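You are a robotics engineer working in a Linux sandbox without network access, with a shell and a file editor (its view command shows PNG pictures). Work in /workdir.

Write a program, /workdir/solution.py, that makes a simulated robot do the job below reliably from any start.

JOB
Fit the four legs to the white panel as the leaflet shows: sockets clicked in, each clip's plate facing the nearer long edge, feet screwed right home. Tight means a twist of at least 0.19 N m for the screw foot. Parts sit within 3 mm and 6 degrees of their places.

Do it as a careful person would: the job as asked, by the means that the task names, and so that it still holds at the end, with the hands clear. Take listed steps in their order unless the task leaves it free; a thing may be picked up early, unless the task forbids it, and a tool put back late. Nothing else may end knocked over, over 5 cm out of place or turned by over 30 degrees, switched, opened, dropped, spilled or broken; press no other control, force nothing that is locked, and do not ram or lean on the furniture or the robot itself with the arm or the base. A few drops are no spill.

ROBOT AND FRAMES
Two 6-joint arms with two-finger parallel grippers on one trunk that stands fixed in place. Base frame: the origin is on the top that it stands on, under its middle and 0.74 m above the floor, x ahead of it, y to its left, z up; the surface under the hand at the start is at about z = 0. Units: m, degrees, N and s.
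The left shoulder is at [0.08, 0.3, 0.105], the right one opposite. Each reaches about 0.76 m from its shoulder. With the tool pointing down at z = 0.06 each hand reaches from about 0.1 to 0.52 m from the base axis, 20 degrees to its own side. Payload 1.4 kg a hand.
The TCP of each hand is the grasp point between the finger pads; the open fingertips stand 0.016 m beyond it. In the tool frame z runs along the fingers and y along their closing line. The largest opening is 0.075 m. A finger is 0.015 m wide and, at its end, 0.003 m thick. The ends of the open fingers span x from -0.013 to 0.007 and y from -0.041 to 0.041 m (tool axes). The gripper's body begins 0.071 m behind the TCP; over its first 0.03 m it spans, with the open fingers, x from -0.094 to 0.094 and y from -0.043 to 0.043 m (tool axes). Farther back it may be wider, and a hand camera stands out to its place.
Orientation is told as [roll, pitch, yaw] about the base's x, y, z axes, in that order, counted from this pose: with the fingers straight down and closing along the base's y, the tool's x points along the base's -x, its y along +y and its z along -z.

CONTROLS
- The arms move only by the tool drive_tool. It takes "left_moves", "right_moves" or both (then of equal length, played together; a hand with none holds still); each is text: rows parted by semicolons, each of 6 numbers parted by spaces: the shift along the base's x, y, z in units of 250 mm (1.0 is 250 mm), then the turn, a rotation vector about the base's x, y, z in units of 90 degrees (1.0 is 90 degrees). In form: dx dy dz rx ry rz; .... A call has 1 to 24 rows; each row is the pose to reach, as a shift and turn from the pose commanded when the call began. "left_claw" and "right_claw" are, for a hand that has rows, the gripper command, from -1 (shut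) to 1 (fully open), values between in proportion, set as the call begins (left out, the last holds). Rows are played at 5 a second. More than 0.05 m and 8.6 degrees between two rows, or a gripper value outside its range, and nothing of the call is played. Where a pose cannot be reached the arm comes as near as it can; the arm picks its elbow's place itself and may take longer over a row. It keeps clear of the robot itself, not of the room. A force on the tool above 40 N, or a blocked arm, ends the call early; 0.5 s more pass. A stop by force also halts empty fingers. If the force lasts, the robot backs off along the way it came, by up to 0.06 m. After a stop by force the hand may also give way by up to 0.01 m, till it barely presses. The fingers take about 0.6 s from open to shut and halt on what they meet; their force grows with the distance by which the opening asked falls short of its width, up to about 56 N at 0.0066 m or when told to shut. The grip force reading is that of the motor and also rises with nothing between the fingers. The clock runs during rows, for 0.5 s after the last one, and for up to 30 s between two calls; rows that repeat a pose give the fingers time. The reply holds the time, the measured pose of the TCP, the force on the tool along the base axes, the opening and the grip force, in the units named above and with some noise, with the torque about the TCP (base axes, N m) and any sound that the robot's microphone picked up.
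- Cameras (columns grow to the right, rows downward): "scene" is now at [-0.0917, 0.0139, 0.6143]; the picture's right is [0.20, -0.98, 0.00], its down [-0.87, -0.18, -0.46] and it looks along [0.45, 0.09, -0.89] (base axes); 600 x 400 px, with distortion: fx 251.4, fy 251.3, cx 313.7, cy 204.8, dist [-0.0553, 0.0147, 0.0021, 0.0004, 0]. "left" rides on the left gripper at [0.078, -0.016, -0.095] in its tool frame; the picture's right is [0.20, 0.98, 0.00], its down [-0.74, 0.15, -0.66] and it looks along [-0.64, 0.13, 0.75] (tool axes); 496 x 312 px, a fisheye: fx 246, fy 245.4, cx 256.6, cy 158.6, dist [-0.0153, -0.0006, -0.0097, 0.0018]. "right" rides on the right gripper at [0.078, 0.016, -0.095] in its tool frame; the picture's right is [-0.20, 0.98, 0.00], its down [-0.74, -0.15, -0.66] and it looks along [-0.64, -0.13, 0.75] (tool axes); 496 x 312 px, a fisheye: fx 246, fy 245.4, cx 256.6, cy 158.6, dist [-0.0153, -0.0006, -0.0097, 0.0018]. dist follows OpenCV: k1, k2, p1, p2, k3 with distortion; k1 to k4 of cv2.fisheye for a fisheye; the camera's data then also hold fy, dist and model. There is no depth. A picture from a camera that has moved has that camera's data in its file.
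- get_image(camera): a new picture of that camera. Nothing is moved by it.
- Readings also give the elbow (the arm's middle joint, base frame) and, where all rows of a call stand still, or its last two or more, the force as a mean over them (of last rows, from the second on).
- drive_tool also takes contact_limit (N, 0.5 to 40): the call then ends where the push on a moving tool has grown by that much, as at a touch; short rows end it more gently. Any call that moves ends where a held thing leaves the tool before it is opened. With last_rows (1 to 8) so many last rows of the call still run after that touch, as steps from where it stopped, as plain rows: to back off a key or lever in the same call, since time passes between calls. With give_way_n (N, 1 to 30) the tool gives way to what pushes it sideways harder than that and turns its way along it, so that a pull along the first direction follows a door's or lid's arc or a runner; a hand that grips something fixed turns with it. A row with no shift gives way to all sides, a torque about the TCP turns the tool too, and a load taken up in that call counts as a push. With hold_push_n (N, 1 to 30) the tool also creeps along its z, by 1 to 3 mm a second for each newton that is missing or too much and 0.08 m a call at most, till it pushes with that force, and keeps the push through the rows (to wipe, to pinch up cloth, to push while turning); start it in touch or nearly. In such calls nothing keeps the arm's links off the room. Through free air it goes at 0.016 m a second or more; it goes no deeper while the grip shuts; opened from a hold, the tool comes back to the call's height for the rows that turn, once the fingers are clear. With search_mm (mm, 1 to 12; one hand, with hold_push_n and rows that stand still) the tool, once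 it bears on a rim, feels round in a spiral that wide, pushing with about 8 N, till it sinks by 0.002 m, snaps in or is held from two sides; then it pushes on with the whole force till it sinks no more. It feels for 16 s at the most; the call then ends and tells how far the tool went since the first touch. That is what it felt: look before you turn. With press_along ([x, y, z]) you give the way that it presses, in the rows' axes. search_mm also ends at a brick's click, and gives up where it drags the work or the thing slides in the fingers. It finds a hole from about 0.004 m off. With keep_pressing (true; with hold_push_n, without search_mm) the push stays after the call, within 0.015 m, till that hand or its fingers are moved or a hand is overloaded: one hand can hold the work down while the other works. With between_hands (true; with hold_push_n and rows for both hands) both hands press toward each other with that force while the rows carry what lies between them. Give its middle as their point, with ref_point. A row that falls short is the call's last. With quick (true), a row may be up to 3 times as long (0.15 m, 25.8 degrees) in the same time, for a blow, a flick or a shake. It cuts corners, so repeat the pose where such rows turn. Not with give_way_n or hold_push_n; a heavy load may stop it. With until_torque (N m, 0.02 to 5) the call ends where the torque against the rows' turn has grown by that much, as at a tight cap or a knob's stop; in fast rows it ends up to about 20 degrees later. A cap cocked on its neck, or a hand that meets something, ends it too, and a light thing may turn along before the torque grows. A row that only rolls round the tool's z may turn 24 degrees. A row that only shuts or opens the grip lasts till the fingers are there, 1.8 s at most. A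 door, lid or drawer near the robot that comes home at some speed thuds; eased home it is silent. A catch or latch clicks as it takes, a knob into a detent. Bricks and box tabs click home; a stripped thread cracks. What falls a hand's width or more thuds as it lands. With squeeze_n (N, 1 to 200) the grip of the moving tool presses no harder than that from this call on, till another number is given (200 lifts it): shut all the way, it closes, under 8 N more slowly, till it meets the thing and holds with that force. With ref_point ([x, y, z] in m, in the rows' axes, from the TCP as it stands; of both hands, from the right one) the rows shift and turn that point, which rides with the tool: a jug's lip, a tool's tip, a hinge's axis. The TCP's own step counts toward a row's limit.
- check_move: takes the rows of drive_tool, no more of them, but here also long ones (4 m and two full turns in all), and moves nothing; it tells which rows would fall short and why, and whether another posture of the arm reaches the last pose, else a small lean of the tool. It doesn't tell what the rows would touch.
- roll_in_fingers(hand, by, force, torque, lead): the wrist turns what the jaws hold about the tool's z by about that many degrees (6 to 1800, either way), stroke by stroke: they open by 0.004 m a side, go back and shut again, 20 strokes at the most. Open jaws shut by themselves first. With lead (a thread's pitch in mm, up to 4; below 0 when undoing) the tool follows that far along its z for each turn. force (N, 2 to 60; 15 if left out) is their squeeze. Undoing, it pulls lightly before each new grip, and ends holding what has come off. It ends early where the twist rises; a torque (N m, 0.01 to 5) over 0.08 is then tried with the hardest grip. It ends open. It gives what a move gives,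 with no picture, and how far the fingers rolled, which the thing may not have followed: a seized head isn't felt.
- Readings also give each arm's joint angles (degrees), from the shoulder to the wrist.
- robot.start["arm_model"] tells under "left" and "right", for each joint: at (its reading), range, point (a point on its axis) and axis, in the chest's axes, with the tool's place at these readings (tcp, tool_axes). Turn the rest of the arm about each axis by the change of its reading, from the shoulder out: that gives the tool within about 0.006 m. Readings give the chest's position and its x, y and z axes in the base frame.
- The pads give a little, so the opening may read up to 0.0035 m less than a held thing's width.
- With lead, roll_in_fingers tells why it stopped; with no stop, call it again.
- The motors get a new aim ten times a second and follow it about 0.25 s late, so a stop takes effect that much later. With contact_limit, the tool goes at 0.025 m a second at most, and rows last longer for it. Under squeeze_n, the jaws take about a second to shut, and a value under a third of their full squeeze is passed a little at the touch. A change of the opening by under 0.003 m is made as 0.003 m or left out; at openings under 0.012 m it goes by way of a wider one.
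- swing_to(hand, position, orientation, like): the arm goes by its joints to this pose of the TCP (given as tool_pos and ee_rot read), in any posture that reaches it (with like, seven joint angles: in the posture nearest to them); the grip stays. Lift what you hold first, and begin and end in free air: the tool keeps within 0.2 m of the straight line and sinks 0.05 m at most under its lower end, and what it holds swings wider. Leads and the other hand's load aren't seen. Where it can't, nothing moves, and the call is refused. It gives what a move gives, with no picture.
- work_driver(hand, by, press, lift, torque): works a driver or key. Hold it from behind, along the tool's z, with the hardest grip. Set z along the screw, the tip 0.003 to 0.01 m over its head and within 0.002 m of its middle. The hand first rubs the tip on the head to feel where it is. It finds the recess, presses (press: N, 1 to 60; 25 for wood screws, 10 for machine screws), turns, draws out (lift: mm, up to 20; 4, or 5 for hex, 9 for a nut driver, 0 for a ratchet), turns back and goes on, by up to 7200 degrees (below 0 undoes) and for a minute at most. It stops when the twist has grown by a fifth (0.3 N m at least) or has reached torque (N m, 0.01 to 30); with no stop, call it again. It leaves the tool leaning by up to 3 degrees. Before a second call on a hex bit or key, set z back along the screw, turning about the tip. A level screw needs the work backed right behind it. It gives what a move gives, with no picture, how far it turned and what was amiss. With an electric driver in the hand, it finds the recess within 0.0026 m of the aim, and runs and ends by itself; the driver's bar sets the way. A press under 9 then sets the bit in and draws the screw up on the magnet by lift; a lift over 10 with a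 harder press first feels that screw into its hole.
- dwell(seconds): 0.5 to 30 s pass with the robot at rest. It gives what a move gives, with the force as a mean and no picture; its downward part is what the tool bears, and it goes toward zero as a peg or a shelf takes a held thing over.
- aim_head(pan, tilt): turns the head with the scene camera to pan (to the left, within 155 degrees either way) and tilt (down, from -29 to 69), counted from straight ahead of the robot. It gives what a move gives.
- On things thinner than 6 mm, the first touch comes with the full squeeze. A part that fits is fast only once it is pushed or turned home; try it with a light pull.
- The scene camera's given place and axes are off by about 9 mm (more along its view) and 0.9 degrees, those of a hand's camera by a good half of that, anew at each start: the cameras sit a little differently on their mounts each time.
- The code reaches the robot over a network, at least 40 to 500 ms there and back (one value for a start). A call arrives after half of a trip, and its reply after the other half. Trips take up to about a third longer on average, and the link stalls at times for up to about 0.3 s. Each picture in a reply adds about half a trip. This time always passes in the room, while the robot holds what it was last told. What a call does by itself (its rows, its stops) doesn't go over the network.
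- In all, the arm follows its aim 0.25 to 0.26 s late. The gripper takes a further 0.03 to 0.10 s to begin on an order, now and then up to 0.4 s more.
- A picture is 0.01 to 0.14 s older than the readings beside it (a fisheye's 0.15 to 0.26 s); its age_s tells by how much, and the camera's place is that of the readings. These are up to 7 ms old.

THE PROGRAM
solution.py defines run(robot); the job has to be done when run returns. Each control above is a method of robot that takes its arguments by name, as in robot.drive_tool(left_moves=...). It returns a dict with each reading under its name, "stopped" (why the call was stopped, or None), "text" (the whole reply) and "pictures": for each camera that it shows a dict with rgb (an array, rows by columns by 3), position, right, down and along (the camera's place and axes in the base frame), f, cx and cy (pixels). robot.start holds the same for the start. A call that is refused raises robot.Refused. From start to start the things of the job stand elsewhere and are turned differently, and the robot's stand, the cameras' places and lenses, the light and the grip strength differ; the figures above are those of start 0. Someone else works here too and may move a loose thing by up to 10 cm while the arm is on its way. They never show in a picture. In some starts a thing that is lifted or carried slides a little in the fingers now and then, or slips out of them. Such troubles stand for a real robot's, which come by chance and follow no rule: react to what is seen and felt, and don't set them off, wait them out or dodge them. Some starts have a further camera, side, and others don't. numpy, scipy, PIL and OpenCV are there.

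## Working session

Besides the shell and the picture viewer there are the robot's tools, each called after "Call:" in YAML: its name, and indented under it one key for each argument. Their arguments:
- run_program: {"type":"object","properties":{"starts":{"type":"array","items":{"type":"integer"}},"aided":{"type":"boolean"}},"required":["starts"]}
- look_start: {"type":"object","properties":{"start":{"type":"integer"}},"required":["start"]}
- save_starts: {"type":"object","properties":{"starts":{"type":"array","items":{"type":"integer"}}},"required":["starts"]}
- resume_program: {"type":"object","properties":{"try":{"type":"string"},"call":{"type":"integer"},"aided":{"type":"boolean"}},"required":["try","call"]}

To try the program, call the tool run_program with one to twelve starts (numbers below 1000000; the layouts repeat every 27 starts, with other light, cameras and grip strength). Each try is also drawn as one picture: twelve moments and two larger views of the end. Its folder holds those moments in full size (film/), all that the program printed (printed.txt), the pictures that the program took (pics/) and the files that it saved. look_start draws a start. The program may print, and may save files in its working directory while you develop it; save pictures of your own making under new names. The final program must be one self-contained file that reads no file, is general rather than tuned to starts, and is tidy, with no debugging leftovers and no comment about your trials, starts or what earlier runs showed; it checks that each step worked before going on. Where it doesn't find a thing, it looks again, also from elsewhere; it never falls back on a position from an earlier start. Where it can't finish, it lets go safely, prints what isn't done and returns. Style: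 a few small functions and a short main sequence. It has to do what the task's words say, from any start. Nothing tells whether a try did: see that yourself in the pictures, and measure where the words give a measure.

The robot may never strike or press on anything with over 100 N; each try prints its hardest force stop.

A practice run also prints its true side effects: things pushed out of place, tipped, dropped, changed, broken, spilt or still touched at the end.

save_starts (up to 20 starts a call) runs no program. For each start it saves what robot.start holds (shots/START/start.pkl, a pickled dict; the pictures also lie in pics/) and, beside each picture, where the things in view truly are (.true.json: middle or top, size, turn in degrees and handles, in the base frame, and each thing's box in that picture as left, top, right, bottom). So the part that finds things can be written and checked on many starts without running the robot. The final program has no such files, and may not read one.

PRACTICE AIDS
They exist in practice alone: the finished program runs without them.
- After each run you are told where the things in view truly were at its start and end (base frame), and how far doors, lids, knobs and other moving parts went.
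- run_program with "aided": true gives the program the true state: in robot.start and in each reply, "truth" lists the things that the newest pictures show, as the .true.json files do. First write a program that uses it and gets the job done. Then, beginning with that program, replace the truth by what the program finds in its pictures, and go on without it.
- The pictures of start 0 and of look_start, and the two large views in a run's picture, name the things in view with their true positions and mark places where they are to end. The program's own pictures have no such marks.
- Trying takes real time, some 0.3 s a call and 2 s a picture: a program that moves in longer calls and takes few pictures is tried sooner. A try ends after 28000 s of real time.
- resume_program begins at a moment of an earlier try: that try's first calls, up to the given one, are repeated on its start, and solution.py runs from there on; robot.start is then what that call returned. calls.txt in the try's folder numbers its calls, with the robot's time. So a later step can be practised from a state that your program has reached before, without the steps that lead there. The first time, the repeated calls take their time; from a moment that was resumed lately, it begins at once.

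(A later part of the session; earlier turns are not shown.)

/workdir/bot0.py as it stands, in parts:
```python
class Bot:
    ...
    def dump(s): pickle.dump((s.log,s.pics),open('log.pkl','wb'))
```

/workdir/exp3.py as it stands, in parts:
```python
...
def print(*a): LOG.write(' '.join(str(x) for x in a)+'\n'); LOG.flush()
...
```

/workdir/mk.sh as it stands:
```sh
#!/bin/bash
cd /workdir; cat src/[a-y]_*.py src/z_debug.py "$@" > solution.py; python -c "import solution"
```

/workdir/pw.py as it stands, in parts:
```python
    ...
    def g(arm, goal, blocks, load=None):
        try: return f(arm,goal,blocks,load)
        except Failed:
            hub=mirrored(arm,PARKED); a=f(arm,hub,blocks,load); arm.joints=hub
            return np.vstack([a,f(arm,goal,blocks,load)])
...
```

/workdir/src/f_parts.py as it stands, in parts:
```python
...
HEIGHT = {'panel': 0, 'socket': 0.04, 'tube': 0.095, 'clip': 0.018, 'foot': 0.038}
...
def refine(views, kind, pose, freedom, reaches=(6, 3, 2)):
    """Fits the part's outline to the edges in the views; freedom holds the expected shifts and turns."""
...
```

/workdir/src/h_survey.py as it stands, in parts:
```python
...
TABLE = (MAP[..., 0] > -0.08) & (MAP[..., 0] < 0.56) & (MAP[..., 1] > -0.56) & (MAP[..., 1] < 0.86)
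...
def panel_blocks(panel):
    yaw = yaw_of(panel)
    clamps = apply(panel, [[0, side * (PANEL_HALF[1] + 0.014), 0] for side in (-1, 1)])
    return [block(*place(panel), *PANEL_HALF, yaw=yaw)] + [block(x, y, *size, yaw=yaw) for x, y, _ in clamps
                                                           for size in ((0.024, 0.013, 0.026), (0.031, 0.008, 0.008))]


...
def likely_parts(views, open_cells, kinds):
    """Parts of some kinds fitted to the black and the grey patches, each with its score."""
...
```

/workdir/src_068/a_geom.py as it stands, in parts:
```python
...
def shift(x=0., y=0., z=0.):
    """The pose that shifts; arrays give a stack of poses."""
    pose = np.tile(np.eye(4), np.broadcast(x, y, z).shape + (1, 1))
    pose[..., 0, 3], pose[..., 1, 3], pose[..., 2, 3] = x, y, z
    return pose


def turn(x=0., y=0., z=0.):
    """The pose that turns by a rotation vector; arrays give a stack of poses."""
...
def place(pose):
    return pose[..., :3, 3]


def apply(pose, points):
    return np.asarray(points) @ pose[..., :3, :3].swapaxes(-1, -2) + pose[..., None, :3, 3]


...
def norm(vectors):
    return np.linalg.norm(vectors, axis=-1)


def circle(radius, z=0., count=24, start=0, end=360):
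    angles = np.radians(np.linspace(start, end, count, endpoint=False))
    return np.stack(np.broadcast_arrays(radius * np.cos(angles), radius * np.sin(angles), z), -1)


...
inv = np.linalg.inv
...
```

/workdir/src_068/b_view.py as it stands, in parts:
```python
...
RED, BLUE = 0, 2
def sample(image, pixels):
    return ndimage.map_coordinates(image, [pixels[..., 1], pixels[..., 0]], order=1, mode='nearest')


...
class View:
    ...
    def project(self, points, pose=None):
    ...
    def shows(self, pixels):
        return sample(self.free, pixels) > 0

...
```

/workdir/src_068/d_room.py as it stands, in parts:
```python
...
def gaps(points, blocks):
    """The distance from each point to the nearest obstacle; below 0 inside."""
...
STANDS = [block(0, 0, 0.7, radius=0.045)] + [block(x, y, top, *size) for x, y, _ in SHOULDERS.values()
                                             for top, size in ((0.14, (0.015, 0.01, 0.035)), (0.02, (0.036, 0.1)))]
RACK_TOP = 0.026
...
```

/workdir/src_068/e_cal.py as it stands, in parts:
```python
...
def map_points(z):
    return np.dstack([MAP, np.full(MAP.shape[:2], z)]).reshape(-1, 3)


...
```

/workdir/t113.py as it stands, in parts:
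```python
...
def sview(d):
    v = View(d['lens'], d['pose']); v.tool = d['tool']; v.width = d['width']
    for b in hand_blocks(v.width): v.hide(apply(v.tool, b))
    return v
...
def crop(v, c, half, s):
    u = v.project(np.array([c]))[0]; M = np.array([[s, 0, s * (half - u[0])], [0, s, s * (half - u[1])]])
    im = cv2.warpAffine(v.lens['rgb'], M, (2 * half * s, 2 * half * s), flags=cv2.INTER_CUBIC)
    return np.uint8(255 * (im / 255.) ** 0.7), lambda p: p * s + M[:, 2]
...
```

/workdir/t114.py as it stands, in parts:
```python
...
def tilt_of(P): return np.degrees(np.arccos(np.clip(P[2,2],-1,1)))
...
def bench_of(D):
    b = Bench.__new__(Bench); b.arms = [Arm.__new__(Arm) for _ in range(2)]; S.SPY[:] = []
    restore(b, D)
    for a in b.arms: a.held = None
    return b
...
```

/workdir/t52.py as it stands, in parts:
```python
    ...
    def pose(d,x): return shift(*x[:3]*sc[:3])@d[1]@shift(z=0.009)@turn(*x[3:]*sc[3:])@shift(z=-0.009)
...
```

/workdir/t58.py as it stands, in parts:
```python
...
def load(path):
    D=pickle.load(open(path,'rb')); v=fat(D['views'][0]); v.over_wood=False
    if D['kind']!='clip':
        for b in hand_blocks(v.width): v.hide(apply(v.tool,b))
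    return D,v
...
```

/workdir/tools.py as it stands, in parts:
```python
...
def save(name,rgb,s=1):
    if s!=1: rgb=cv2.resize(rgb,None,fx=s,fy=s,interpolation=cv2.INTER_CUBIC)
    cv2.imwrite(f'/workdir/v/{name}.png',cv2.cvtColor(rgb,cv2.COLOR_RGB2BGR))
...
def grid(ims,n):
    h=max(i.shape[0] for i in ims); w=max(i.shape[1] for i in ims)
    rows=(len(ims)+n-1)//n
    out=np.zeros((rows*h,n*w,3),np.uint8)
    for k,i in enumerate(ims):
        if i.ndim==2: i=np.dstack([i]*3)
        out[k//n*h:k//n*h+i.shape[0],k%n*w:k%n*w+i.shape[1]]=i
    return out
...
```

```bash
cd /workdir && diff src_lying/g_grasp.py src/g_grasp.py; diff src_lying/k_carry.py src/k_carry.py | head -120; diff src_lying/j_plan.py src/j_plan.py | head -100
```

```text
5c5
< LEANS = np.r_[-305:-230:10, -125:-65:10, -65:70:5, 75:130:10, 235:310:10]  # the large ones are for a lying tube
---
> LEANS = np.arange(-45, 66, 5)
28c28,29
<                 for (_, low), (radius, high), *_ in PROFILES[self.kind] for z in np.arange(high, low, -0.02 / (lean + 0.01))]
---
>                 for (_, low), (radius, high), *_ in PROFILES[self.kind]
>                 for z in np.arange(high, low, -0.02 / (lean + 0.01))]
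42,45c43,45
<     """Poses of the tool in a part's frame, by lean and by spin about its axis. Leans past a half turn take the part
<     by its lower end."""
<     leans, deeper = LEANS[:, None], 0.01 * (kind == 'tube')
<     height = np.where(abs(leans) < 180, TIP_HEIGHT[kind] + deeper, deeper)
---
>     """Poses of the tool in a part's frame, by lean and by spin about its axis."""
>     leans, spins = LEANS[:, None], SPINS[None]
>     deeper = np.where(kind == 'tube', 0.01, 0.) + 0 * leans
47c47
<     return turn(z=SPINS) @ shift(z=height) @ turn(y=-leans) @ FINGERS_DOWN @ on_axis
---
>     return turn(z=spins) @ shift(z=TIP_HEIGHT[kind] + deeper) @ turn(y=-leans) @ FINGERS_DOWN @ on_axis
78a79
>     tools = pose @ grasps(kind)
80,81c81,82
<     usable = (aside <= 20) & ((abs(LEANS[:, None] - 10) <= 55) | (kind == 'tube'))
<     tools, risk = (pose @ grasps(kind))[usable], np.full(usable.shape, np.inf)
---
>     risk = np.full(tools.shape[:2], np.inf)
>     tools = tools[:, aside <= 20]
83c84
<     risk[usable] = risks(arm, way, blocks, opening(kind), force)
---
>     risk[:, aside <= 20] = risks(arm, way, blocks, opening(kind), force)
86c87
<     return risk + (aside / 25) ** 2 + ((LEANS[:, None].clip(-70, 100) - 15) / 35) ** 2 + (dip.clip(0) / 0.006) ** 2
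---
>     return risk + (aside / 25) ** 2 + ((LEANS[:, None] - 15) / 35) ** 2 + (dip.clip(0) / 0.006) ** 2
26c26,27
<     pose, score = best([(pose, score + 0.07), find_part(views, kind, part.middle), find_part(views, kind, last_seen, 0.005)])
---
>     pose, score = best([(pose, score + 0.07), find_part(views, kind, part.middle),
>                         find_part(views, kind, last_seen, 0.005)])
31c32
<     return pose @ END_OVER_END if kind == 'tube' and pose[:3, 2] @ part.pose[:3, 2] < 0 else pose
---
>     return pose
98c99,100
<     kept, *moved = (refine([view], kind, pose, [0.002] * 3 + [2, 2, 2 * (kind == 'clip')], (2, 2, 1.5)) for pose in poses)
---
>     freedom = [0.002] * 3 + [2, 2, 2 * (kind == 'clip')]
>     kept, *moved = (refine([view], kind, pose, freedom, (2, 2, 1.5)) for pose in poses)
18,20c18,19
<     risk = grasp_risks(arm, kind, seat_of(bench, kind, leg), bench.blocks(arm), ENTRY[kind] + OVER, 0, PUSH * DOWN * (kind == 'socket'))
<     blind = (abs(LEANS) > 50) & (kind == 'tube')  # the camera would not see the socket
<     return np.where(blind[:, None], np.inf, risk)
---
>     force = PUSH * DOWN * (kind == 'socket')
>     return grasp_risks(arm, kind, seat_of(bench, kind, leg), bench.blocks(arm), ENTRY[kind] + OVER, 0, force)
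50,57d48
< def lying_spots(bench):
<     """Poses at which a tube can be laid down, so that it can then be stood up."""
<     blocks = bench.blocks(bench.arms[0]) + STANDS
<     poses = [spot @ shift(z=0.016) @ turn(z=yaw) @ turn(y=90) @ shift(z=-0.048)
<              for spot in free_spots(bench, 'tube') for yaw in range(0, 360, 30)]
<     return [pose for pose in poses if room_at(apply(pose, [[0, 0, 0], [0, 0, 0.095]]), blocks).min() > 0.03]
< 
< 
61,65c52,58
<     picks = [(arm, part, pick_risks(bench, arm, part)) for arm in bench.arms for part in bench.loose if part.kind == kind]
<     puts = [(arm, seat_risks(bench, arm, kind, leg), leg, None) for arm in bench.arms for leg in bench.lacking(kind)]
<     for spots, enough in ([], 5), (free_spots(bench, kind), 25), (lying_spots(bench) * (kind == 'tube'), 0):
<         later = list(puts)
<         for spot in spots:
---
>     parts = [part for part in bench.loose if part.kind == kind]
>     picks = {(arm, part): pick_risks(bench, arm, part) for arm in bench.arms for part in parts}
>     seats = [(arm, leg, seat_risks(bench, arm, kind, leg)) for arm in bench.arms for leg in bench.lacking(kind)]
>     moves = [(paired(kind, picks[arm, part], put).min(), arm, part, put, leg, None)
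>              for arm, leg, put in seats for part in parts]
>     if all(move[0] > 5 for move in moves):
>         for spot in free_spots(bench, kind):
67,74c60,64
<             onward = 3 + min(paired(kind, there[arm], put).min() for arm, put, *_ in later)
<             puts += [(arm, there[arm] + onward, None, spot) for arm in bench.arms]
<         moves = [(paired(kind, pick, put).min(), arm, part, put, *where)
<                  for arm, part, pick in picks for putting, put, *where in puts if putting is arm]
<         risk, *move = min(moves, key=lambda move: move[0], default=[np.inf])
<         if risk < enough:
<             break
<     if risk < np.inf: DEBUG('move', kind, 'leg', move[3], 'risk', risk, move[0].side, move[1].middle, 'direct' if move[4] is None else (place(move[4]), move[4][:3, 2].round(1)))  # DEBUG
---
>             onward = 3 + min(paired(kind, there[arm], put).min() for arm, _, put in seats)
>             moves += [(paired(kind, pick, there[arm]).min() + onward, arm, part, there[arm], None, spot)
>                       for (arm, part), pick in picks.items()]
>     risk, *move = min(moves, key=lambda move: move[0], default=[np.inf])
>     if risk < np.inf: DEBUG('move', kind, 'leg', move[3], 'risk', risk, move[0].side, move[1].middle, 'direct' if move[4] is None else place(move[4]))  # DEBUG
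```

```bash
cd /workdir && ./mk.sh && time OMP_NUM_THREADS=1 python t114.py 'runs/071_*/survey_[4-9]*.pkl' 2>&1 | cut -c1-170; cat t113.py | head -30; python - <<'E'
import pickle,glob
D=pickle.load(open(glob.glob('/workdir/runs/071_start415/survey_[4-9]*.pkl')[0],'rb'))
for t in D['truth']:
    if t['name']=='leg tube': print(t)
E
```

```text
071_start415/survey_551 35s n 15/16 min 0.37 lead 0.01
    BAD  foot 0.37 at [ 0.324 -0.075  0.018] off [-13.  -2.   0.] tilt 7/60 foot {'foot': 0.37, 'tube': 0.36}
    MISS clip [0.305, 0.069, 0.042] 90
/workdir/runs/071_start416/survey_574.pkl no truth
071_start417/survey_564 38s n 15/15 min 0.32 lead -0.04
    BAD  foot 0.63 at [0.504 0.541 0.016] off [79.  1. -4.] tilt 4/29 socket {'foot': 0.63, 'socket': 0.56}
    BAD  socket 0.32 at [0.475 0.29  0.022] off [-0. -1.  3.] tilt 99/58 foot {'foot': 0.36, 'socket': 0.32}
    MISS clip [0.293, 0.181, 0.027] 0
    MISS foot [0.475, 0.291, 0.019] 58
071_start418/survey_584 41s n 15/16 min 0.54 lead 0.13
    BAD  foot 0.54 at [0.397 0.086 0.02 ] off [ 1. -6. -8.] tilt 2/99 foot {'foot': 0.54, 'socket': 0.41}
    MISS clip [0.364, 0.277, 0.027] 0
071_start419/survey_580 29s n 14/16 min 0.34 lead 0.02
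    BAD  foot 0.34 at [ 0.427 -0.058  0.029] off [ 7. -5. -2.] tilt 57/124 foot {'foot': 0.34, 'socket': 0.32}
    MISS socket [0.34, 0.233, 0.038] 29
    MISS foot [0.44, -0.085, 0.019] 180
/workdir/runs/071_start420/survey_591.pkl no truth
071_start421/survey_583 39s n 16/16 min 0.40 lead 0.07
    BAD  tube 0.40 at [ 0.075 -0.248 -0.006] off [-131.  103.  -26.] tilt 100/6 foot {'tube': 0.4}
    MISS tube [0.421, 0.443, 0.016] 90
071_start422/survey_554 36s n 16/16 min 0.39 lead 0.06
    BAD  tube 0.39 at [ 0.081 -0.35   0.01 ] off [ -73. -102.   -9.] tilt 88/0 foot {'tube': 0.39}
    MISS tube [0.405, 0.272, 0.016] 90
/workdir/runs/071_start423/survey_564.pkl no truth
071_start424/survey_568 38s n 14/16 min 0.34 lead -0.06
    BAD  clip 0.44 at [0.369 0.148 0.016] off [  2.  -5. -11.] tilt 4/0 clip {'clip': 0.44, 'foot': 0.36}
    BAD  socket 0.34 at [-0.035  0.022  0.022] off [-145.  198.    3.] tilt 25/0 foot {'foot': 0.4, 'socket': 0.34}
    MISS clip [0.538, 0.213, 0.024] 90
    MISS clip [0.246, 0.067, 0.024] 90
    MISS socket [0.36, 0.65, 0.043] 133
/workdir/runs/071_start425/survey_596.pkl no truth
071_start426/survey_568 41s n 15/16 min 0.48 lead 0.10
    BAD  foot 0.84 at [0.278 0.071 0.021] off [ -1.  -2. -20.] tilt 4/171 foot {'foot': 0.84, 'socket': 0.43}
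    MISS socket [0.332, 0.378, 0.025] 106
from rb import *
def sview(d):
    v = View(d['lens'], d['pose']); v.tool = d['tool']; v.width = d['width']
    for b in hand_blocks(v.width): v.hide(apply(v.tool, b))
    return v
def last_survey(d): return pickle.load(open(sorted(glob.glob(d + '/survey_*.pkl'), key=lambda f: int(f.split('_')[-1][:-4]))[-1], 'rb'))
def crop(v, c, half, s):
    u = v.project(np.array([c]))[0]; M = np.array([[s, 0, s * (half - u[0])], [0, s, s * (half - u[1])]])
    im = cv2.warpAffine(v.lens['rgb'], M, (2 * half * s, 2 * half * s), flags=cv2.INTER_CUBIC)
    return np.uint8(255 * (im / 255.) ** 0.7), lambda p: p * s + M[:, 2]
if __name__ == '__main__':
    ims = []
    for d in sorted(glob.glob('/workdir/runs/071_*')):
        D = last_survey(d); V = None
        for t in D['truth']:
            if eval(sys.argv[1]):
                V = V or [sview(x) for x in D['views']]; c = np.array(t['centre'])
                ok = [v for v in V if v.shows(v.project(circle(0.03) + c)).mean() > 0.9]
                ok = sorted(ok, key=lambda v: norm(place(v.pose) - c))[:6]
                ims += [crop(v, c, 55, 2)[0] for v in ok] + [np.zeros((220, 220, 3), np.uint8)] * (6 - len(ok))
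    tools.save('g', tools.grid(ims[:36], 6))
{'name': 'leg tube', 'centre': [0.33, 0.293, 0.028], 'size': [0.032, 0.032, 0.095], 'yaw': 141.0, 'tilt': 74, 'foot_top_z': [-0.003, 0.058]}
{'name': 'leg tube', 'centre': [0.126, 0.39, 0.048], 'size': [0.032, 0.032, 0.095], 'yaw': 153.0, 'tilt': 0, 'foot_top_z': [0.0, 0.095]}
{'name': 'leg tube', 'centre': [0.516, 0.524, 0.048], 'size': [0.032, 0.032, 0.095], 'yaw': -106.0, 'tilt': 0, 'foot_top_z': [0.0, 0.095]}
{'name': 'leg tube', 'centre': [0.435, 0.447, 0.016], 'size': [0.032, 0.032, 0.095], 'yaw': -172.0, 'tilt': 90, 'foot_top_z': [-0.004, 0.036]}
real	2m35.545s
user	4m48.493s
sys	0m10.246s
```

```bash
cd /workdir && for f in runs/0[3-6]*_start*/log.txt; do if grep -q "slipped\|thud\|left the\|leaves" $f; then echo "== $f"; grep -n -B3 -m1 "slipped\|thud\|left the" $f | cut -c1-190; fi; done 2>/dev/null | head -120; grep -l "slipped" runs/0[67]*/printed.txt
```

```text
== runs/044_start302/log.txt
154-418   look 0.8068 [0.052 0.538 0.048] tilt 1 | ok off [-8  1  0] tilt 0 yaw 78
155-418   grasp lean 20 risk 0.1571 [ 91. -17. 126.  49.  -1.   3.]
156-423   shut [-0.5  0.7 -0.5] [-0.3  0.8 -1.4] 30.1
157:426 !! drive_tool stopped in row 1 (left hand): the held thing left the tool; the commanded pose is now the measured one
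== runs/048_start347/log.txt
380-1234    stroke 0.08482 [-1.1  0.3 16.5] [-1.9 -0.4 -3.5]
381-1253    tighten 0.25 42 0.1352 [0.06 0.09 0.13 0.13 0.18 0.16 0.14 0.12 0.09 0.18 0.12] [-2.6  0.2  6.2] [ 2.2  1.9 -2.4] c -5/4 f 136/8 s -33/2 t -25/8 z 0.115 rel 161
382-1254    pressed [ 8.7 -0.7  0.9]
383:1256 !! drive_tool  heard: thud
== runs/059_start412/log.txt
194-526   fits 0.6576 0.6629
195-526   load [ 0.  -0.8 -1.3] [ 0.6 -0.5 -0.2] 31 [0.1   0.445 0.096] tilt 1 | ok off [-10   2   4] tilt 0 yaw 41
196-526   carry risk 0.2091 [ 14. -17. 108.  73.  -1.  -1.]
197:527 !! drive_tool stopped in row 7 (left hand): the held thing left the tool; the commanded pose is now the measured one
== runs/064_start425/log.txt
70-232   fits 0.739 0.7427
71-232   load [-0.5 -0.7 -1.2] [ 0.4 -0.5 -0.2] 30.2 [0.319 0.719 0.099] tilt 2 | ok off [-16   5   3] tilt 1 yaw 110
72-234 DROPPED [0.2843 0.647  0.1675]
73:235 !! drive_tool  heard: thud
== runs/068_start442/log.txt
412-1330   fits 0.5607 0.5697
413-1330   load [-0.3  0.2  1.3] [ 0.1 -0.5 -0.1] 49 [ 0.372 -0.254  0.063] tilt 1 | ok off [-10  -6  -1] tilt 0 yaw 111
414-1330   carry risk 0.04447 [-17. -23. 115.  43.   3.   2.]
415:1331 !! drive_tool stopped in row 10 (left hand): the held thing left the tool; the commanded pose is now the measured one heard: thud
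== runs/069_start405/log.txt
74-237   load [ 3.2 -0.3 -2. ] [ 0.3  2.1 -2.7] 40 [ 0.261 -0.093  0.082] tilt 2 yaw -178.8 | ok off [ 2  2 47] tilt 0 yaw -180
75-237   carry risk 0.37 [-14. -21. 112.  71.  -5. -21.]
76-238 DROP clip [0.327  0.0711 0.1379]
77:239 !! drive_tool  heard: thud
== runs/069_start406/log.txt
74-232   load [-0.2  0.3 -0.1] [-0.3 -0.2  0.1] 40.3 [ 0.293 -0.1    0.079] tilt 0 yaw -39.0 | ok off [ 6  3 -1] tilt 0 yaw -40
75-232   carry risk 0.6436 [-35.  13.  78.  75. -12. -39.]
76-233 DROP clip [0.3572 0.0574 0.1371]
77:234 !! drive_tool  heard: thud
== runs/069_start407/log.txt
87-273   load [-1.  -0.1  0.8] [-0. -0.  0.] 49.6 [ 0.361 -0.44   0.07 ] tilt 1 | ok off [-15  -4   6] tilt 0 yaw -88
88-273   carry risk 0.1303 [56. 10. 75. 70. -2.  2.]
89-274 DROP foot [ 0.4051 -0.3159  0.0852]
90:277 !! drive_tool  heard: thud, thud
== runs/069_start408/log.txt
87-263   load [-1.1  0.7  1.3] [-0.1 -0.8  0.1] 49.3 [ 0.433 -0.122  0.063] tilt 1 | ok off [ 4 -3  0] tilt 0 yaw 121
88-263   carry risk 0.0333 [ 9.  2. 90. 62.  2. -1.]
89-264 DROP foot [0.5055 0.1446 0.1245]
90:265 !! drive_tool  heard: thud
== runs/069_start409/log.txt
113-319   load [-0.5 -0.4 -0.5] [ 0.5 -0.3 -0.3] 30.7 [0.301 0.771 0.098] tilt 2 | ok off [6 7 5] tilt 0 yaw -115
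114-319   carry risk 0.02052 [-33.   4.  93.  57.  -0.   2.]
115-320 DROP tube [0.4599 0.4783 0.2027]
116:321 !! drive_tool  heard: thud
== runs/069_start410/log.txt
74-231   load [-0.9 -0.1  1. ] [-0.2 -0.5  1.2] 39.7 [ 0.257 -0.145  0.081] tilt 1 yaw -173.7 | ok off [3 2 0] tilt 0 yaw -174
75-231   carry risk 0.7777 [64.  9. 82. 76. 14. 43.]
76-232 DROP clip [ 0.2575 -0.0934  0.1064]
77:233 !! drive_tool  heard: thud
== runs/069_start411/log.txt
72-232   load [-0.7 -0.5  0.8] [ 0.8 -0.1  1.2] 39.6 [ 0.264 -0.165  0.08 ] tilt 1 yaw -174.8 | ok off [9 7 1] tilt 0 yaw -176
73-232   carry risk 0.6961 [61. 21. 68. 74. 16. 41.]
74-233 DROP clip [ 0.286  -0.0093  0.1425]
75:234 !! drive_tool  heard: thud
== runs/069_start412/log.txt
72-233   load [-1.1  0.3 -0.5] [ 0.4 -0.4  1.3] 40.2 [ 0.256 -0.011  0.084] tilt 9 yaw -6.9 | ok off [-13   0   0] tilt 9 yaw -7
73-233   carry risk 0.1882 [ 8.  6. 87. 65.  0.  2.]
74-234 DROP clip [0.3795 0.1616 0.1201]
75:235 !! drive_tool  heard: thud
== runs/069_start413/log.txt
74-237   load [ 0.2  0.2 -0.2] [ 0.1  0.7 -1. ] 39.7 [ 0.264 -0.09   0.081] tilt 0 yaw -178.7 | ok off [5 4 0] tilt 0 yaw -179
75-237   carry risk 0.3403 [-15. -21. 111.  71.  -5. -13.]
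76-238 DROP clip [0.3094 0.2043 0.1628]
77:239 !! drive_tool  heard: thud
```

```bash
cd /workdir && for d in runs/0[4-7]*_start*; do grep -H "left the tool" $d/calls.txt 2>/dev/null | cut -c1-140; done | head -20; head -c 600 runs/070_start455/calls.txt; echo; grep -h -B1 -A3 "Looking" runs/070_start455/printed.txt | head -20; grep -h "Looking" runs/065_*/printed.txt runs/070_*/printed.txt runs/068_*/printed.txt runs/062_*/printed.txt | sort | uniq -c
```

```text
1 1.0 s drive_tool
2 2.1 s drive_tool
3 4.3 s drive_tool
4 6.5 s drive_tool
5 7.8 s aim_head
6 7.9 s get_image
7 8.9 s drive_tool
8 9.1 s get_image
9 10.1 s drive_tool
10 13.2 s drive_tool
11 14.0 s drive_tool
12 14.2 s get_image
13 15.7 s drive_tool
14 16.6 s drive_tool
15 16.7 s get_image
16 18.2 s drive_tool
17 19.1 s drive_tool
18 19.2 s get_image
19 20.5 s drive_tool
20 21.4 s drive_tool
21 21.5 s get_image
22 23.8 s drive_tool
23 24.7 s drive_tool
24 24.8 s get_image
25 26.9 s drive_tool
26 27.7 s drive_tool
27 27.8 s get_image
28 30.0 s drive_tool
29 30.8 s drive_tool
30 30.9 s get_imag
Looking again, as the left arm was stopped on its way.
Looking again, as a socket does not go into its place.
Looking again, as a socket does not go into its place.
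Looking again, as a socket does not go into its place.
Looking again, as a socket does not go into its place.
Looking again, as a socket does not go into its place.
Looking again, as a socket does not go into its place.
Looking again, as a socket does not go into its place.
Not finished: a socket does not go into its place.
Leg 1 lacks: socket, tube, clip, foot, screwing home.
Leg 2 lacks: socket, tube, clip, foot, screwing home.
      1 Looking again, as a clip is no longer where it was.
      3 Looking again, as a foot cannot be grasped.
      6 Looking again, as a foot cannot be set down.
      2 Looking again, as a foot is no longer where it was.
      1 Looking again, as a foot sticks on the way to its place.
      7 Looking again, as a socket does not go into its place.
      3 Looking again, as a socket is no longer where it was.
      1 Looking again, as no clip can be got to its place.
      6 Looking again, as no foot can be got to its place.
      7 Looking again, as no socket can be got to its place.
      1 Looking again, as the fingers met something at a foot.
      4 Looking again, as the fingers met something at a socket.
     10 Looking again, as the fingers missed a foot.
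      3 Looking again, as the left arm was stopped on its way.
      1 Looking again, as the right arm was stopped on its way.
```

```bash
cd /workdir && python t113.py "t['name']=='leg tube' and t['tilt']>60" && python -c "
from PIL import Image; print(Image.open('/workdir/v/g.png').size)"; grep -n "end\|flip" src_lying/k_carry.py src_lying/l_fit.py src_lying/f_parts.py src_lying/h_survey.py | grep -v append | head -20
```

```text
(1320, 1320)
src_lying/l_fit.py:32:def held_end(arm):
src_lying/l_fit.py:41:        DEBUG('    push', force, MM(held_end(arm) - mouth), arm.force)
src_lying/l_fit.py:42:        if arm.clicks > clicks or not pushed or force > 10 and held_end(arm)[2] > mouth[2] - 0.002:
src_lying/l_fit.py:78:            went, landed = hop(arm, shift(*spot) @ mouth, hover), held_end(arm) - place(mouth)
src_lying/f_parts.py:3:# A part's frame has its origin in the middle of its lower end and z along its axis; a clip's plate faces +x.
src_lying/h_survey.py:81:    """How much less plain than a closed one the lower end of a lying tube looks."""
src_lying/h_survey.py:94:    """The part; if it is a lying tube, with its open end taken as its top."""
src_lying/h_survey.py:97:        DEBUG('ends', mottled(views, pose), mottled(views, pose @ END_OVER_END), pose[:3, 2].round(2))
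```

View /workdir/v/g.png

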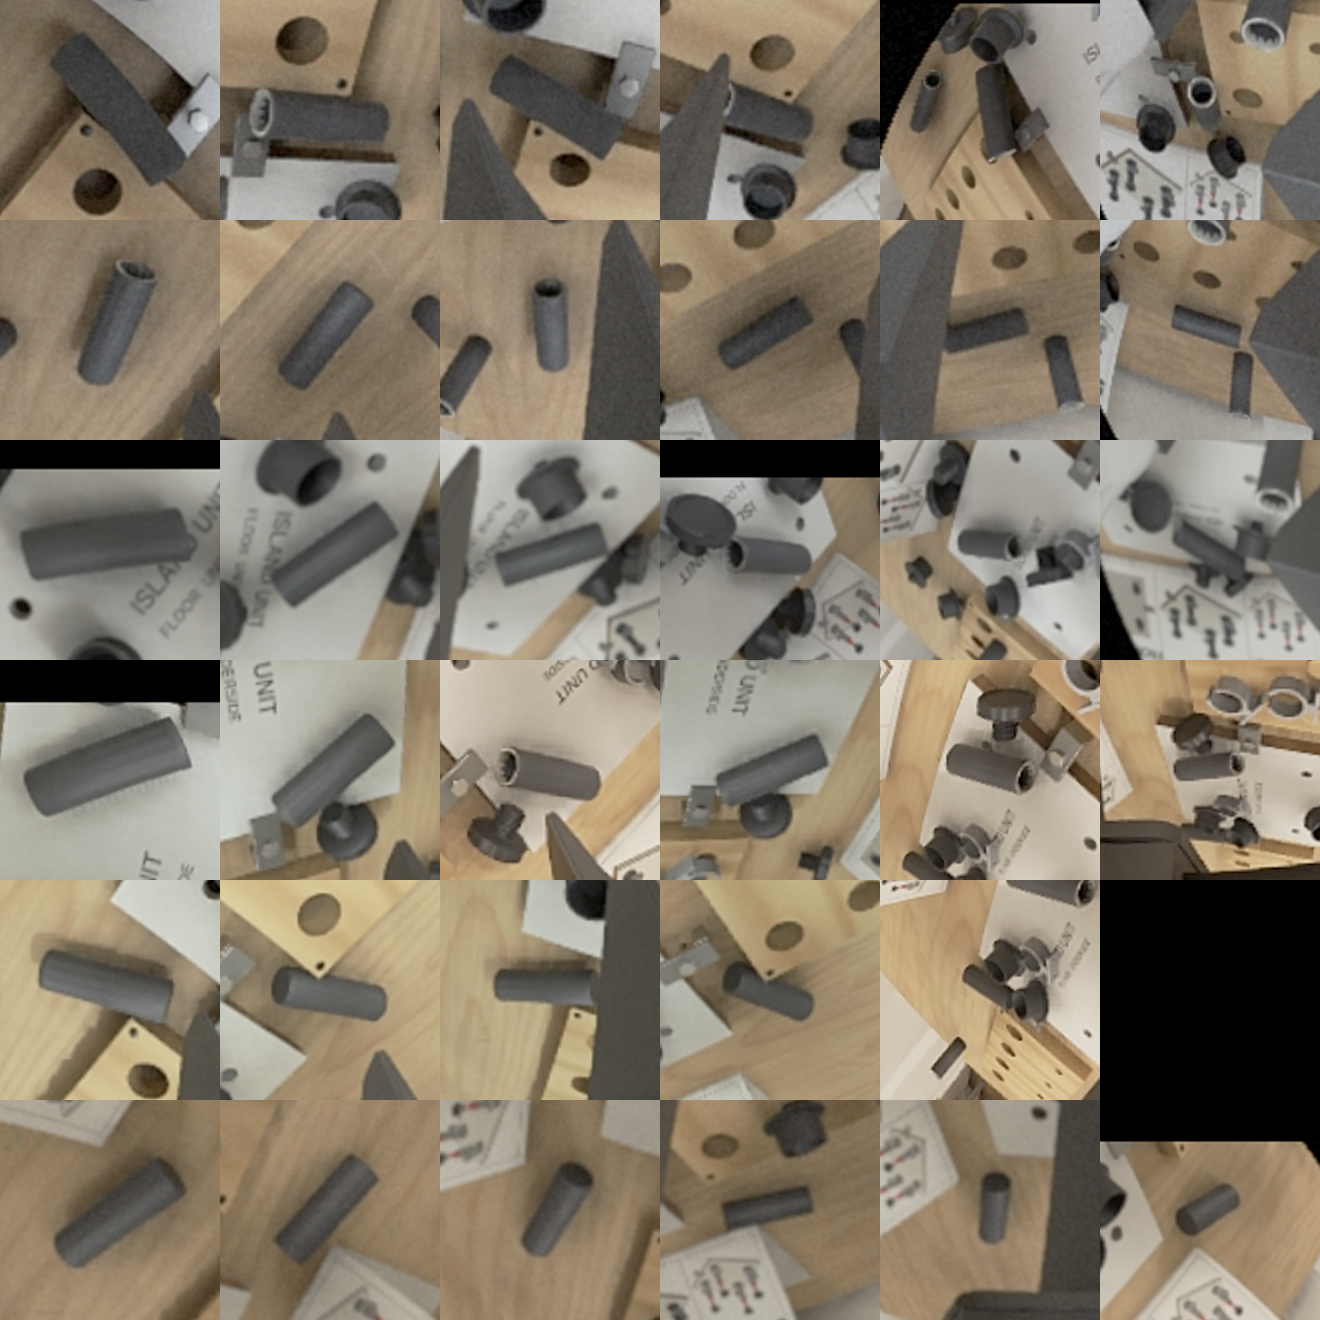

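```bash
cd /workdir && sed -n 76,102p src_lying/h_survey.py; cat > t117.py <<'E'
"""lying tubes of the surveys: save fits"""
from t114 import *
def one(f):
    D = pickle.load(open(f, 'rb')); V = [sview(d) for d in D['views']]; b = bench_of(D)
    fixed = b.fixed if len(b.fixed) > 2 else panel_blocks(b.panel)
    oc = TABLE & (gaps(map_points(RACK_TOP + 0.001), fixed + STANDS).reshape(TABLE.shape) > 0.008)
    out = []
    for p, s in sorted(likely_parts(V, oc, ['tube']), key=lambda x: -x[1]):
        if s > 0.5 and p.pose[2, 2] < 0.6 and all(norm(p.middle - place(q @ shift(z=0.0475))) > 0.03 for _, q, _ in out): out.append((f, p.pose, s))
    return out
if __name__ == '__main__':
    fs = sorted(glob.glob('/workdir/runs/071_*/survey_[4-9]*.pkl')) + sorted(glob.glob('/workdir/runs/064_*/survey_[2-9]??.pkl'))
    R = sum(Pool(2).map(one, fs), []); pickle.dump(R, open('/workdir/lying.pkl', 'wb'))
    for f, p, s in R: print(f[14:-4], place(p @ shift(z=0.0475)), round(tilt_of(p)), round(s, 2))
E
time OMP_NUM_THREADS=1 python t117.py
```

```text
    fits = [(kind, *find_part(best_views(views, middle), kind, middle, 0.02 if kind == 'clip' else 0.012)) for kind, middle in sites]
    return [(Part(kind, pose), score) for kind, pose, score in fits if score > LEAST_SCORE[kind]]


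def mottled(views, pose):
    """How much less plain than a closed one the lower end of a lying tube looks."""
    disc, total = np.vstack([circle(radius, count=12) for radius in (0.004, 0.008, 0.012)]), 0
    for view in views:
        eye = place(inv(pose) @ view.pose)
        facing = -eye[2] / norm(eye)
        if facing > 0.3 and norm(eye) < 0.6 and view.shows(view.project(apply(pose, disc))).all():
            seen = refine([view], 'tube', pose, [0.003] * 3 + [2, 2, 0], (3, 2))[0]
            blue = sample(view.rgb[..., BLUE], view.project(apply(seen, disc)))
            total += facing * (blue.std() / (blue.mean() + 5) - 0.45 * facing)
    return total


def right_way_round(views, part):
    """The part; if it is a lying tube, with its open end taken as its top."""
    if part.kind == 'tube' and part.pose[2, 2] < 0.5:
        pose = find_part(best_views(views, part.middle), 'tube', part.middle)[0]
        DEBUG('ends', mottled(views, pose), mottled(views, pose @ END_OVER_END), pose[:3, 2].round(2))
        part.pose = min(pose, pose @ END_OVER_END, key=lambda pose: mottled(views, pose))
    return part


def loose_parts(views, fixed, wanted):
071_start415/survey_551 [0.4342 0.4412 0.0149] 90 0.76
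071_start415/survey_551 [0.3257 0.2884 0.0252] 74 0.6
071_start416/survey_574 [0.3425 0.2284 0.0308] 90 0.84
071_start417/survey_564 [0.392  0.278  0.0305] 89 0.77
071_start418/survey_584 [0.3892 0.1472 0.0318] 89 0.78
071_start418/survey_584 [0.4288 0.4542 0.0157] 92 0.61
071_start419/survey_580 [0.4763 0.3878 0.0126] 91 0.82
071_start419/survey_580 [0.3168 0.545  0.0396] 99 0.63
071_start421/survey_583 [0.2674 0.5639 0.04  ] 95 0.56
071_start422/survey_554 [0.436  0.3898 0.0131] 90 0.64
071_start423/survey_564 [0.4427 0.397  0.0149] 92 0.75
071_start424/survey_568 [0.2814 0.2851 0.0324] 90 0.72
071_start424/survey_568 [0.4405 0.1555 0.0291] 92 0.55
071_start425/survey_596 [0.5326 0.339  0.0152] 91 0.74
071_start425/survey_596 [0.4315 0.4998 0.0121] 92 0.62
071_start426/survey_568 [0.3302 0.5836 0.0431] 90 0.6
071_start426/survey_568 [0.4454 0.3476 0.014 ] 94 0.59
064_start417/survey_320 [0.1558 0.3343 0.0118] 91 0.68
064_start417/survey_404 [0.1566 0.3365 0.0162] 97 0.59
064_start417/survey_500 [0.1559 0.3338 0.0117] 92 0.72
064_start418/survey_334 [0.5197 0.5785 0.0144] 89 0.8
064_start418/survey_418 [0.52   0.5785 0.0139] 89 0.81
064_start418/survey_563 [0.1122 0.1119 0.0143] 90 0.8
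064_start421/survey_327 [0.0413 0.6142 0.0166] 90 0.82
064_start422/survey_322 [0.4427 0.3024 0.0157] 89 0.54
064_start422/survey_458 [0.5116 0.5233 0.0164] 89 0.78
064_start422/survey_566 [0.5134 0.5225 0.0153] 91 0.82
064_start423/survey_322 [0.5563 0.3413 0.0147] 91 0.75
064_start423/survey_406 [0.5565 0.3427 0.0146] 93 0.8
064_start423/survey_502 [0.5568 0.343  0.0141] 92 0.83
064_start424/survey_326 [0.4572 0.5288 0.013 ] 91 0.84
064_start424/survey_413 [0.457  0.5289 0.0132] 92 0.83
064_start426/survey_327 [0.2458 0.7944 0.0171] 91 0.66
064_start426/survey_461 [0.118  0.0965 0.0198] 101 0.56
real	5m22.795s
user	8m46.875s
sys	0m45.573s
```

```bash
cd /workdir && cat > t118.py <<'E'
from t114 import *
from multiprocessing import Pool
FLIP = shift(z=HEIGHT['tube']) @ turn(x=180)
R = pickle.load(open('/workdir/lying.pkl', 'rb'))
def one(r):
    f, pose, s = r
    D = pickle.load(open(f, 'rb')); V = [sview(d) for d in D['views']]; rows = []
    for v in V:
        for way, P in (1, pose), (-1, pose @ FLIP):
            eye = place(inv(P @ shift(z=0.095)) @ v.pose); facing = eye[2] / norm(eye)
            if facing > 0.3 and v.shows(v.project(apply(P, circle(0.02, 0.095)))).all():
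                rows.append((facing / norm(eye), facing, norm(eye), way, v, P))
    rows.sort(key=lambda r: -r[0]); out = []
    for w, facing, d, way, v, P in rows[:3]:
        Q, sc = refine([v], 'tube', P, [0.003] * 3 + [2, 2, 0], (3, 2))
        ring = np.median(sample(v.rgb[..., BLUE], v.project(apply(Q, circle(0.0135, 0.095)))))
        bore = np.median(sample(v.rgb[..., BLUE], v.project(apply(Q, circle(0.005, 0.095)))))
        disc = sample(v.rgb[..., BLUE], v.project(apply(Q, np.vstack([circle(r, 0.095, 12) for r in (0.004, 0.008, 0.012)]))))
        im, _ = crop(v, place(Q @ shift(z=0.095)), 18, 4)
        out.append((way, facing, d, (ring + 5) / (bore + 5), disc.std() / (disc.mean() + 5), sc, im))
    return out
if __name__ == '__main__':
    O = Pool(2).map(one, R); ims = []
    for k, (r, out) in enumerate(zip(R, O)):
        print(k, r[0][14:-4], ' | '.join('%+d f%.2f d%.2f ratio %.2f std %.2f sc %.2f' % o[:6] for o in out))
        for j in range(3):
            im = out[j][-1].copy() if j < len(out) else np.zeros((144, 144, 3), np.uint8)
            cv2.putText(im, str(k) + (' %.2f' % out[j][3] if j < len(out) else ''), (2, 14), 0, 0.5, (255, 0, 0), 1); ims.append(im)
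    ims += [np.zeros((144, 144, 3), np.uint8)] * (-len(ims) % 9)
    tools.save('g', tools.grid(ims, 9))
E
time OMP_NUM_THREADS=1 python t118.py
```

```text
0 071_start415/survey_551 +1 f0.64 d0.43 ratio 2.25 std 0.48 sc 0.82 | +1 f0.40 d0.34 ratio 1.92 std 0.26 sc 0.79 | +1 f0.84 d0.71 ratio 3.96 std 0.53 sc 0.73
1 071_start415/survey_551 +1 f0.95 d0.50 ratio 6.32 std 0.78 sc 0.54 | +1 f0.97 d0.52 ratio 0.98 std 0.17 sc 0.19 | +1 f0.46 d0.31 ratio 1.50 std 0.30 sc 0.59
2 071_start416/survey_574 +1 f0.63 d0.38 ratio 2.13 std 0.44 sc 0.79 | +1 f0.59 d0.46 ratio 3.67 std 0.59 sc 0.56 | +1 f0.43 d0.35 ratio 1.70 std 0.33 sc 0.47
3 071_start417/survey_564 -1 f0.72 d0.42 ratio 3.06 std 0.56 sc 0.73 | -1 f0.73 d0.55 ratio 3.23 std 0.51 sc 0.75
4 071_start418/survey_584 +1 f0.63 d0.38 ratio 2.21 std 0.44 sc 0.85 | +1 f0.59 d0.45 ratio 3.90 std 0.59 sc 0.78 | +1 f0.62 d0.60 ratio 3.58 std 0.52 sc 0.77
5 071_start418/survey_584 -1 f0.86 d0.61 ratio 1.25 std 0.18 sc 0.52 | -1 f0.62 d0.44 ratio 1.37 std 0.12 sc 0.63 | -1 f0.53 d0.37 ratio 1.32 std 0.12 sc 0.69
6 071_start419/survey_580 -1 f0.63 d0.40 ratio 1.57 std 0.17 sc 0.70 | -1 f0.78 d0.50 ratio 1.56 std 0.17 sc 0.71 | -1 f0.90 d0.67 ratio 1.35 std 0.12 sc 0.72
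7 071_start419/survey_580 -1 f0.75 d0.34 ratio 1.05 std 0.31 sc 0.69 | -1 f0.86 d0.40 ratio 3.64 std 0.58 sc 0.63 | -1 f0.58 d0.29 ratio 0.81 std 0.18 sc 0.60
8 071_start421/survey_583 -1 f0.96 d0.77 ratio 1.17 std 0.11 sc 0.66 | -1 f0.99 d1.09 ratio 1.27 std 0.25 sc 0.50
9 071_start422/survey_554 -1 f0.53 d0.38 ratio 1.73 std 0.22 sc 0.58 | -1 f0.80 d0.67 ratio 1.60 std 0.18 sc 0.75 | -1 f0.82 d0.98 ratio 1.61 std 0.20 sc 0.73
10 071_start423/survey_564 -1 f0.67 d0.45 ratio 1.45 std 0.20 sc 0.70 | -1 f0.56 d0.38 ratio 1.41 std 0.13 sc 0.70 | -1 f0.89 d0.62 ratio 1.33 std 0.14 sc 0.59
11 071_start424/survey_568 +1 f0.66 d0.48 ratio 0.99 std 0.01 sc 0.26 | +1 f0.52 d0.44 ratio 2.67 std 0.48 sc 0.48 | +1 f0.52 d0.48 ratio 1.61 std 0.32 sc 0.81
12 071_start424/survey_568 -1 f0.73 d0.41 ratio 2.94 std 0.46 sc 0.73 | -1 f0.50 d0.34 ratio 1.20 std 0.28 sc 0.58 | -1 f0.50 d0.47 ratio 2.09 std 0.34 sc 0.70
13 071_start425/survey_596 -1 f0.83 d0.55 ratio 1.40 std 0.12 sc 0.64 | -1 f0.67 d0.49 ratio 1.48 std 0.16 sc 0.62 | -1 f0.49 d0.38 ratio 1.38 std 0.13 sc 0.58
14 071_start425/survey_596 -1 f0.63 d0.45 ratio 1.62 std 0.20 sc 0.64 | -1 f0.45 d0.36 ratio 1.68 std 0.19 sc 0.60 | -1 f0.77 d0.74 ratio 1.64 std 0.18 sc 0.67
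15 071_start426/survey_568 -1 f0.91 d0.74 ratio 1.33 std 0.19 sc 0.61 | -1 f0.91 d0.80 ratio 1.78 std 0.34 sc 0.52 | -1 f0.32 d0.44 ratio 0.93 std 0.06 sc 0.62
16 071_start426/survey_568 -1 f0.67 d0.41 ratio 1.57 std 0.27 sc 0.60 | -1 f0.74 d0.48 ratio 1.61 std 0.26 sc 0.57 | -1 f0.49 d0.35 ratio 1.38 std 0.21 sc 0.64
17 064_start417/survey_320 -1 f0.56 d0.37 ratio 1.32 std 0.09 sc 0.69 | +1 f0.65 d0.43 ratio 1.63 std 0.38 sc 0.72 | +1 f0.59 d0.41 ratio 1.60 std 0.40 sc 0.72
18 064_start417/survey_404 -1 f0.63 d0.35 ratio 1.40 std 0.11 sc 0.72 | -1 f0.54 d0.33 ratio 1.43 std 0.13 sc 0.69 | -1 f0.60 d0.38 ratio 1.37 std 0.11 sc 0.58
19 064_start417/survey_500 -1 f0.54 d0.35 ratio 1.32 std 0.11 sc 0.68 | -1 f0.56 d0.37 ratio 1.29 std 0.10 sc 0.69 | +1 f0.65 d0.43 ratio 1.89 std 0.41 sc 0.71
20 064_start418/survey_334 +1 f0.65 d0.44 ratio 2.09 std 0.38 sc 0.82 | +1 f0.80 d0.58 ratio 3.44 std 0.50 sc 0.76
21 064_start418/survey_418 +1 f0.78 d0.55 ratio 3.56 std 0.51 sc 0.79 | +1 f0.58 d0.42 ratio 1.85 std 0.34 sc 0.79 | +1 f0.80 d0.63 ratio 3.26 std 0.48 sc 0.70
22 064_start418/survey_563 +1 f0.31 d0.31 ratio 1.69 std 0.23 sc 0.75 | +1 f0.38 d0.47 ratio 1.81 std 0.30 sc 0.75 | -1 f0.30 d0.66 ratio 1.50 std 0.25 sc 0.47
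23 064_start421/survey_327 -1 f0.89 d0.67 ratio 1.36 std 0.12 sc 0.70 | -1 f0.38 d0.42 ratio 1.69 std 0.19 sc 0.78
24 064_start422/survey_322 -1 f0.69 d0.49 ratio 5.10 std 0.86 sc 0.61 | -1 f0.81 d0.60 ratio 1.80 std 0.75 sc 0.47 | -1 f0.40 d0.33 ratio 1.19 std 0.33 sc 0.57
25 064_start422/survey_458 +1 f0.71 d0.54 ratio 3.67 std 0.50 sc 0.70 | +1 f0.51 d0.41 ratio 1.09 std 0.23 sc 0.76 | +1 f0.72 d0.62 ratio 2.50 std 0.38 sc 0.51
26 064_start422/survey_566 +1 f0.67 d0.51 ratio 2.49 std 0.37 sc 0.73 | +1 f0.57 d0.44 ratio 1.84 std 0.34 sc 0.59 | +1 f0.69 d0.59 ratio 2.41 std 0.39 sc 0.72
27 064_start423/survey_322 -1 f0.83 d0.66 ratio 4.51 std 0.54 sc 0.72 | -1 f0.50 d0.40 ratio 1.34 std 0.33 sc 0.75 | -1 f0.63 d0.51 ratio 1.59 std 0.36 sc 0.73
28 064_start423/survey_406 -1 f0.60 d0.44 ratio 1.75 std 0.41 sc 0.72 | -1 f0.83 d0.65 ratio 4.66 std 0.56 sc 0.70 | -1 f0.88 d0.71 ratio 3.57 std 0.51 sc 0.73
29 064_start423/survey_502 -1 f0.64 d0.49 ratio 1.40 std 0.42 sc 0.74 | -1 f0.86 d0.68 ratio 3.79 std 0.52 sc 0.71 | -1 f0.47 d0.38 ratio 1.42 std 0.27 sc 0.75
30 064_start424/survey_326 -1 f0.64 d0.39 ratio 1.38 std 0.09 sc 0.72 | -1 f0.72 d0.46 ratio 1.67 std 0.18 sc 0.52 | -1 f0.80 d0.53 ratio 2.17 std 0.45 sc 0.73
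31 064_start424/survey_413 -1 f0.61 d0.37 ratio 1.29 std 0.10 sc 0.73 | -1 f0.77 d0.50 ratio 1.81 std 0.35 sc 0.71 | -1 f0.84 d0.58 ratio 1.70 std 0.27 sc 0.68
32 064_start426/survey_327 -1 f0.63 d0.49 ratio 1.68 std 0.22 sc 0.43 | -1 f0.58 d0.46 ratio 1.70 std 0.20 sc 0.76 | -1 f0.47 d0.38 ratio 1.71 std 0.22 sc 0.61
33 064_start426/survey_461 -1 f0.57 d0.40 ratio 1.12 std 0.35 sc 0.57 | -1 f0.63 d0.47 ratio 1.20 std 0.38 sc 0.65 | +1 f0.61 d0.46 ratio 1.83 std 0.26 sc 0.21
real	0m1.985s
user	0m2.735s
sys	0m0.541s
```

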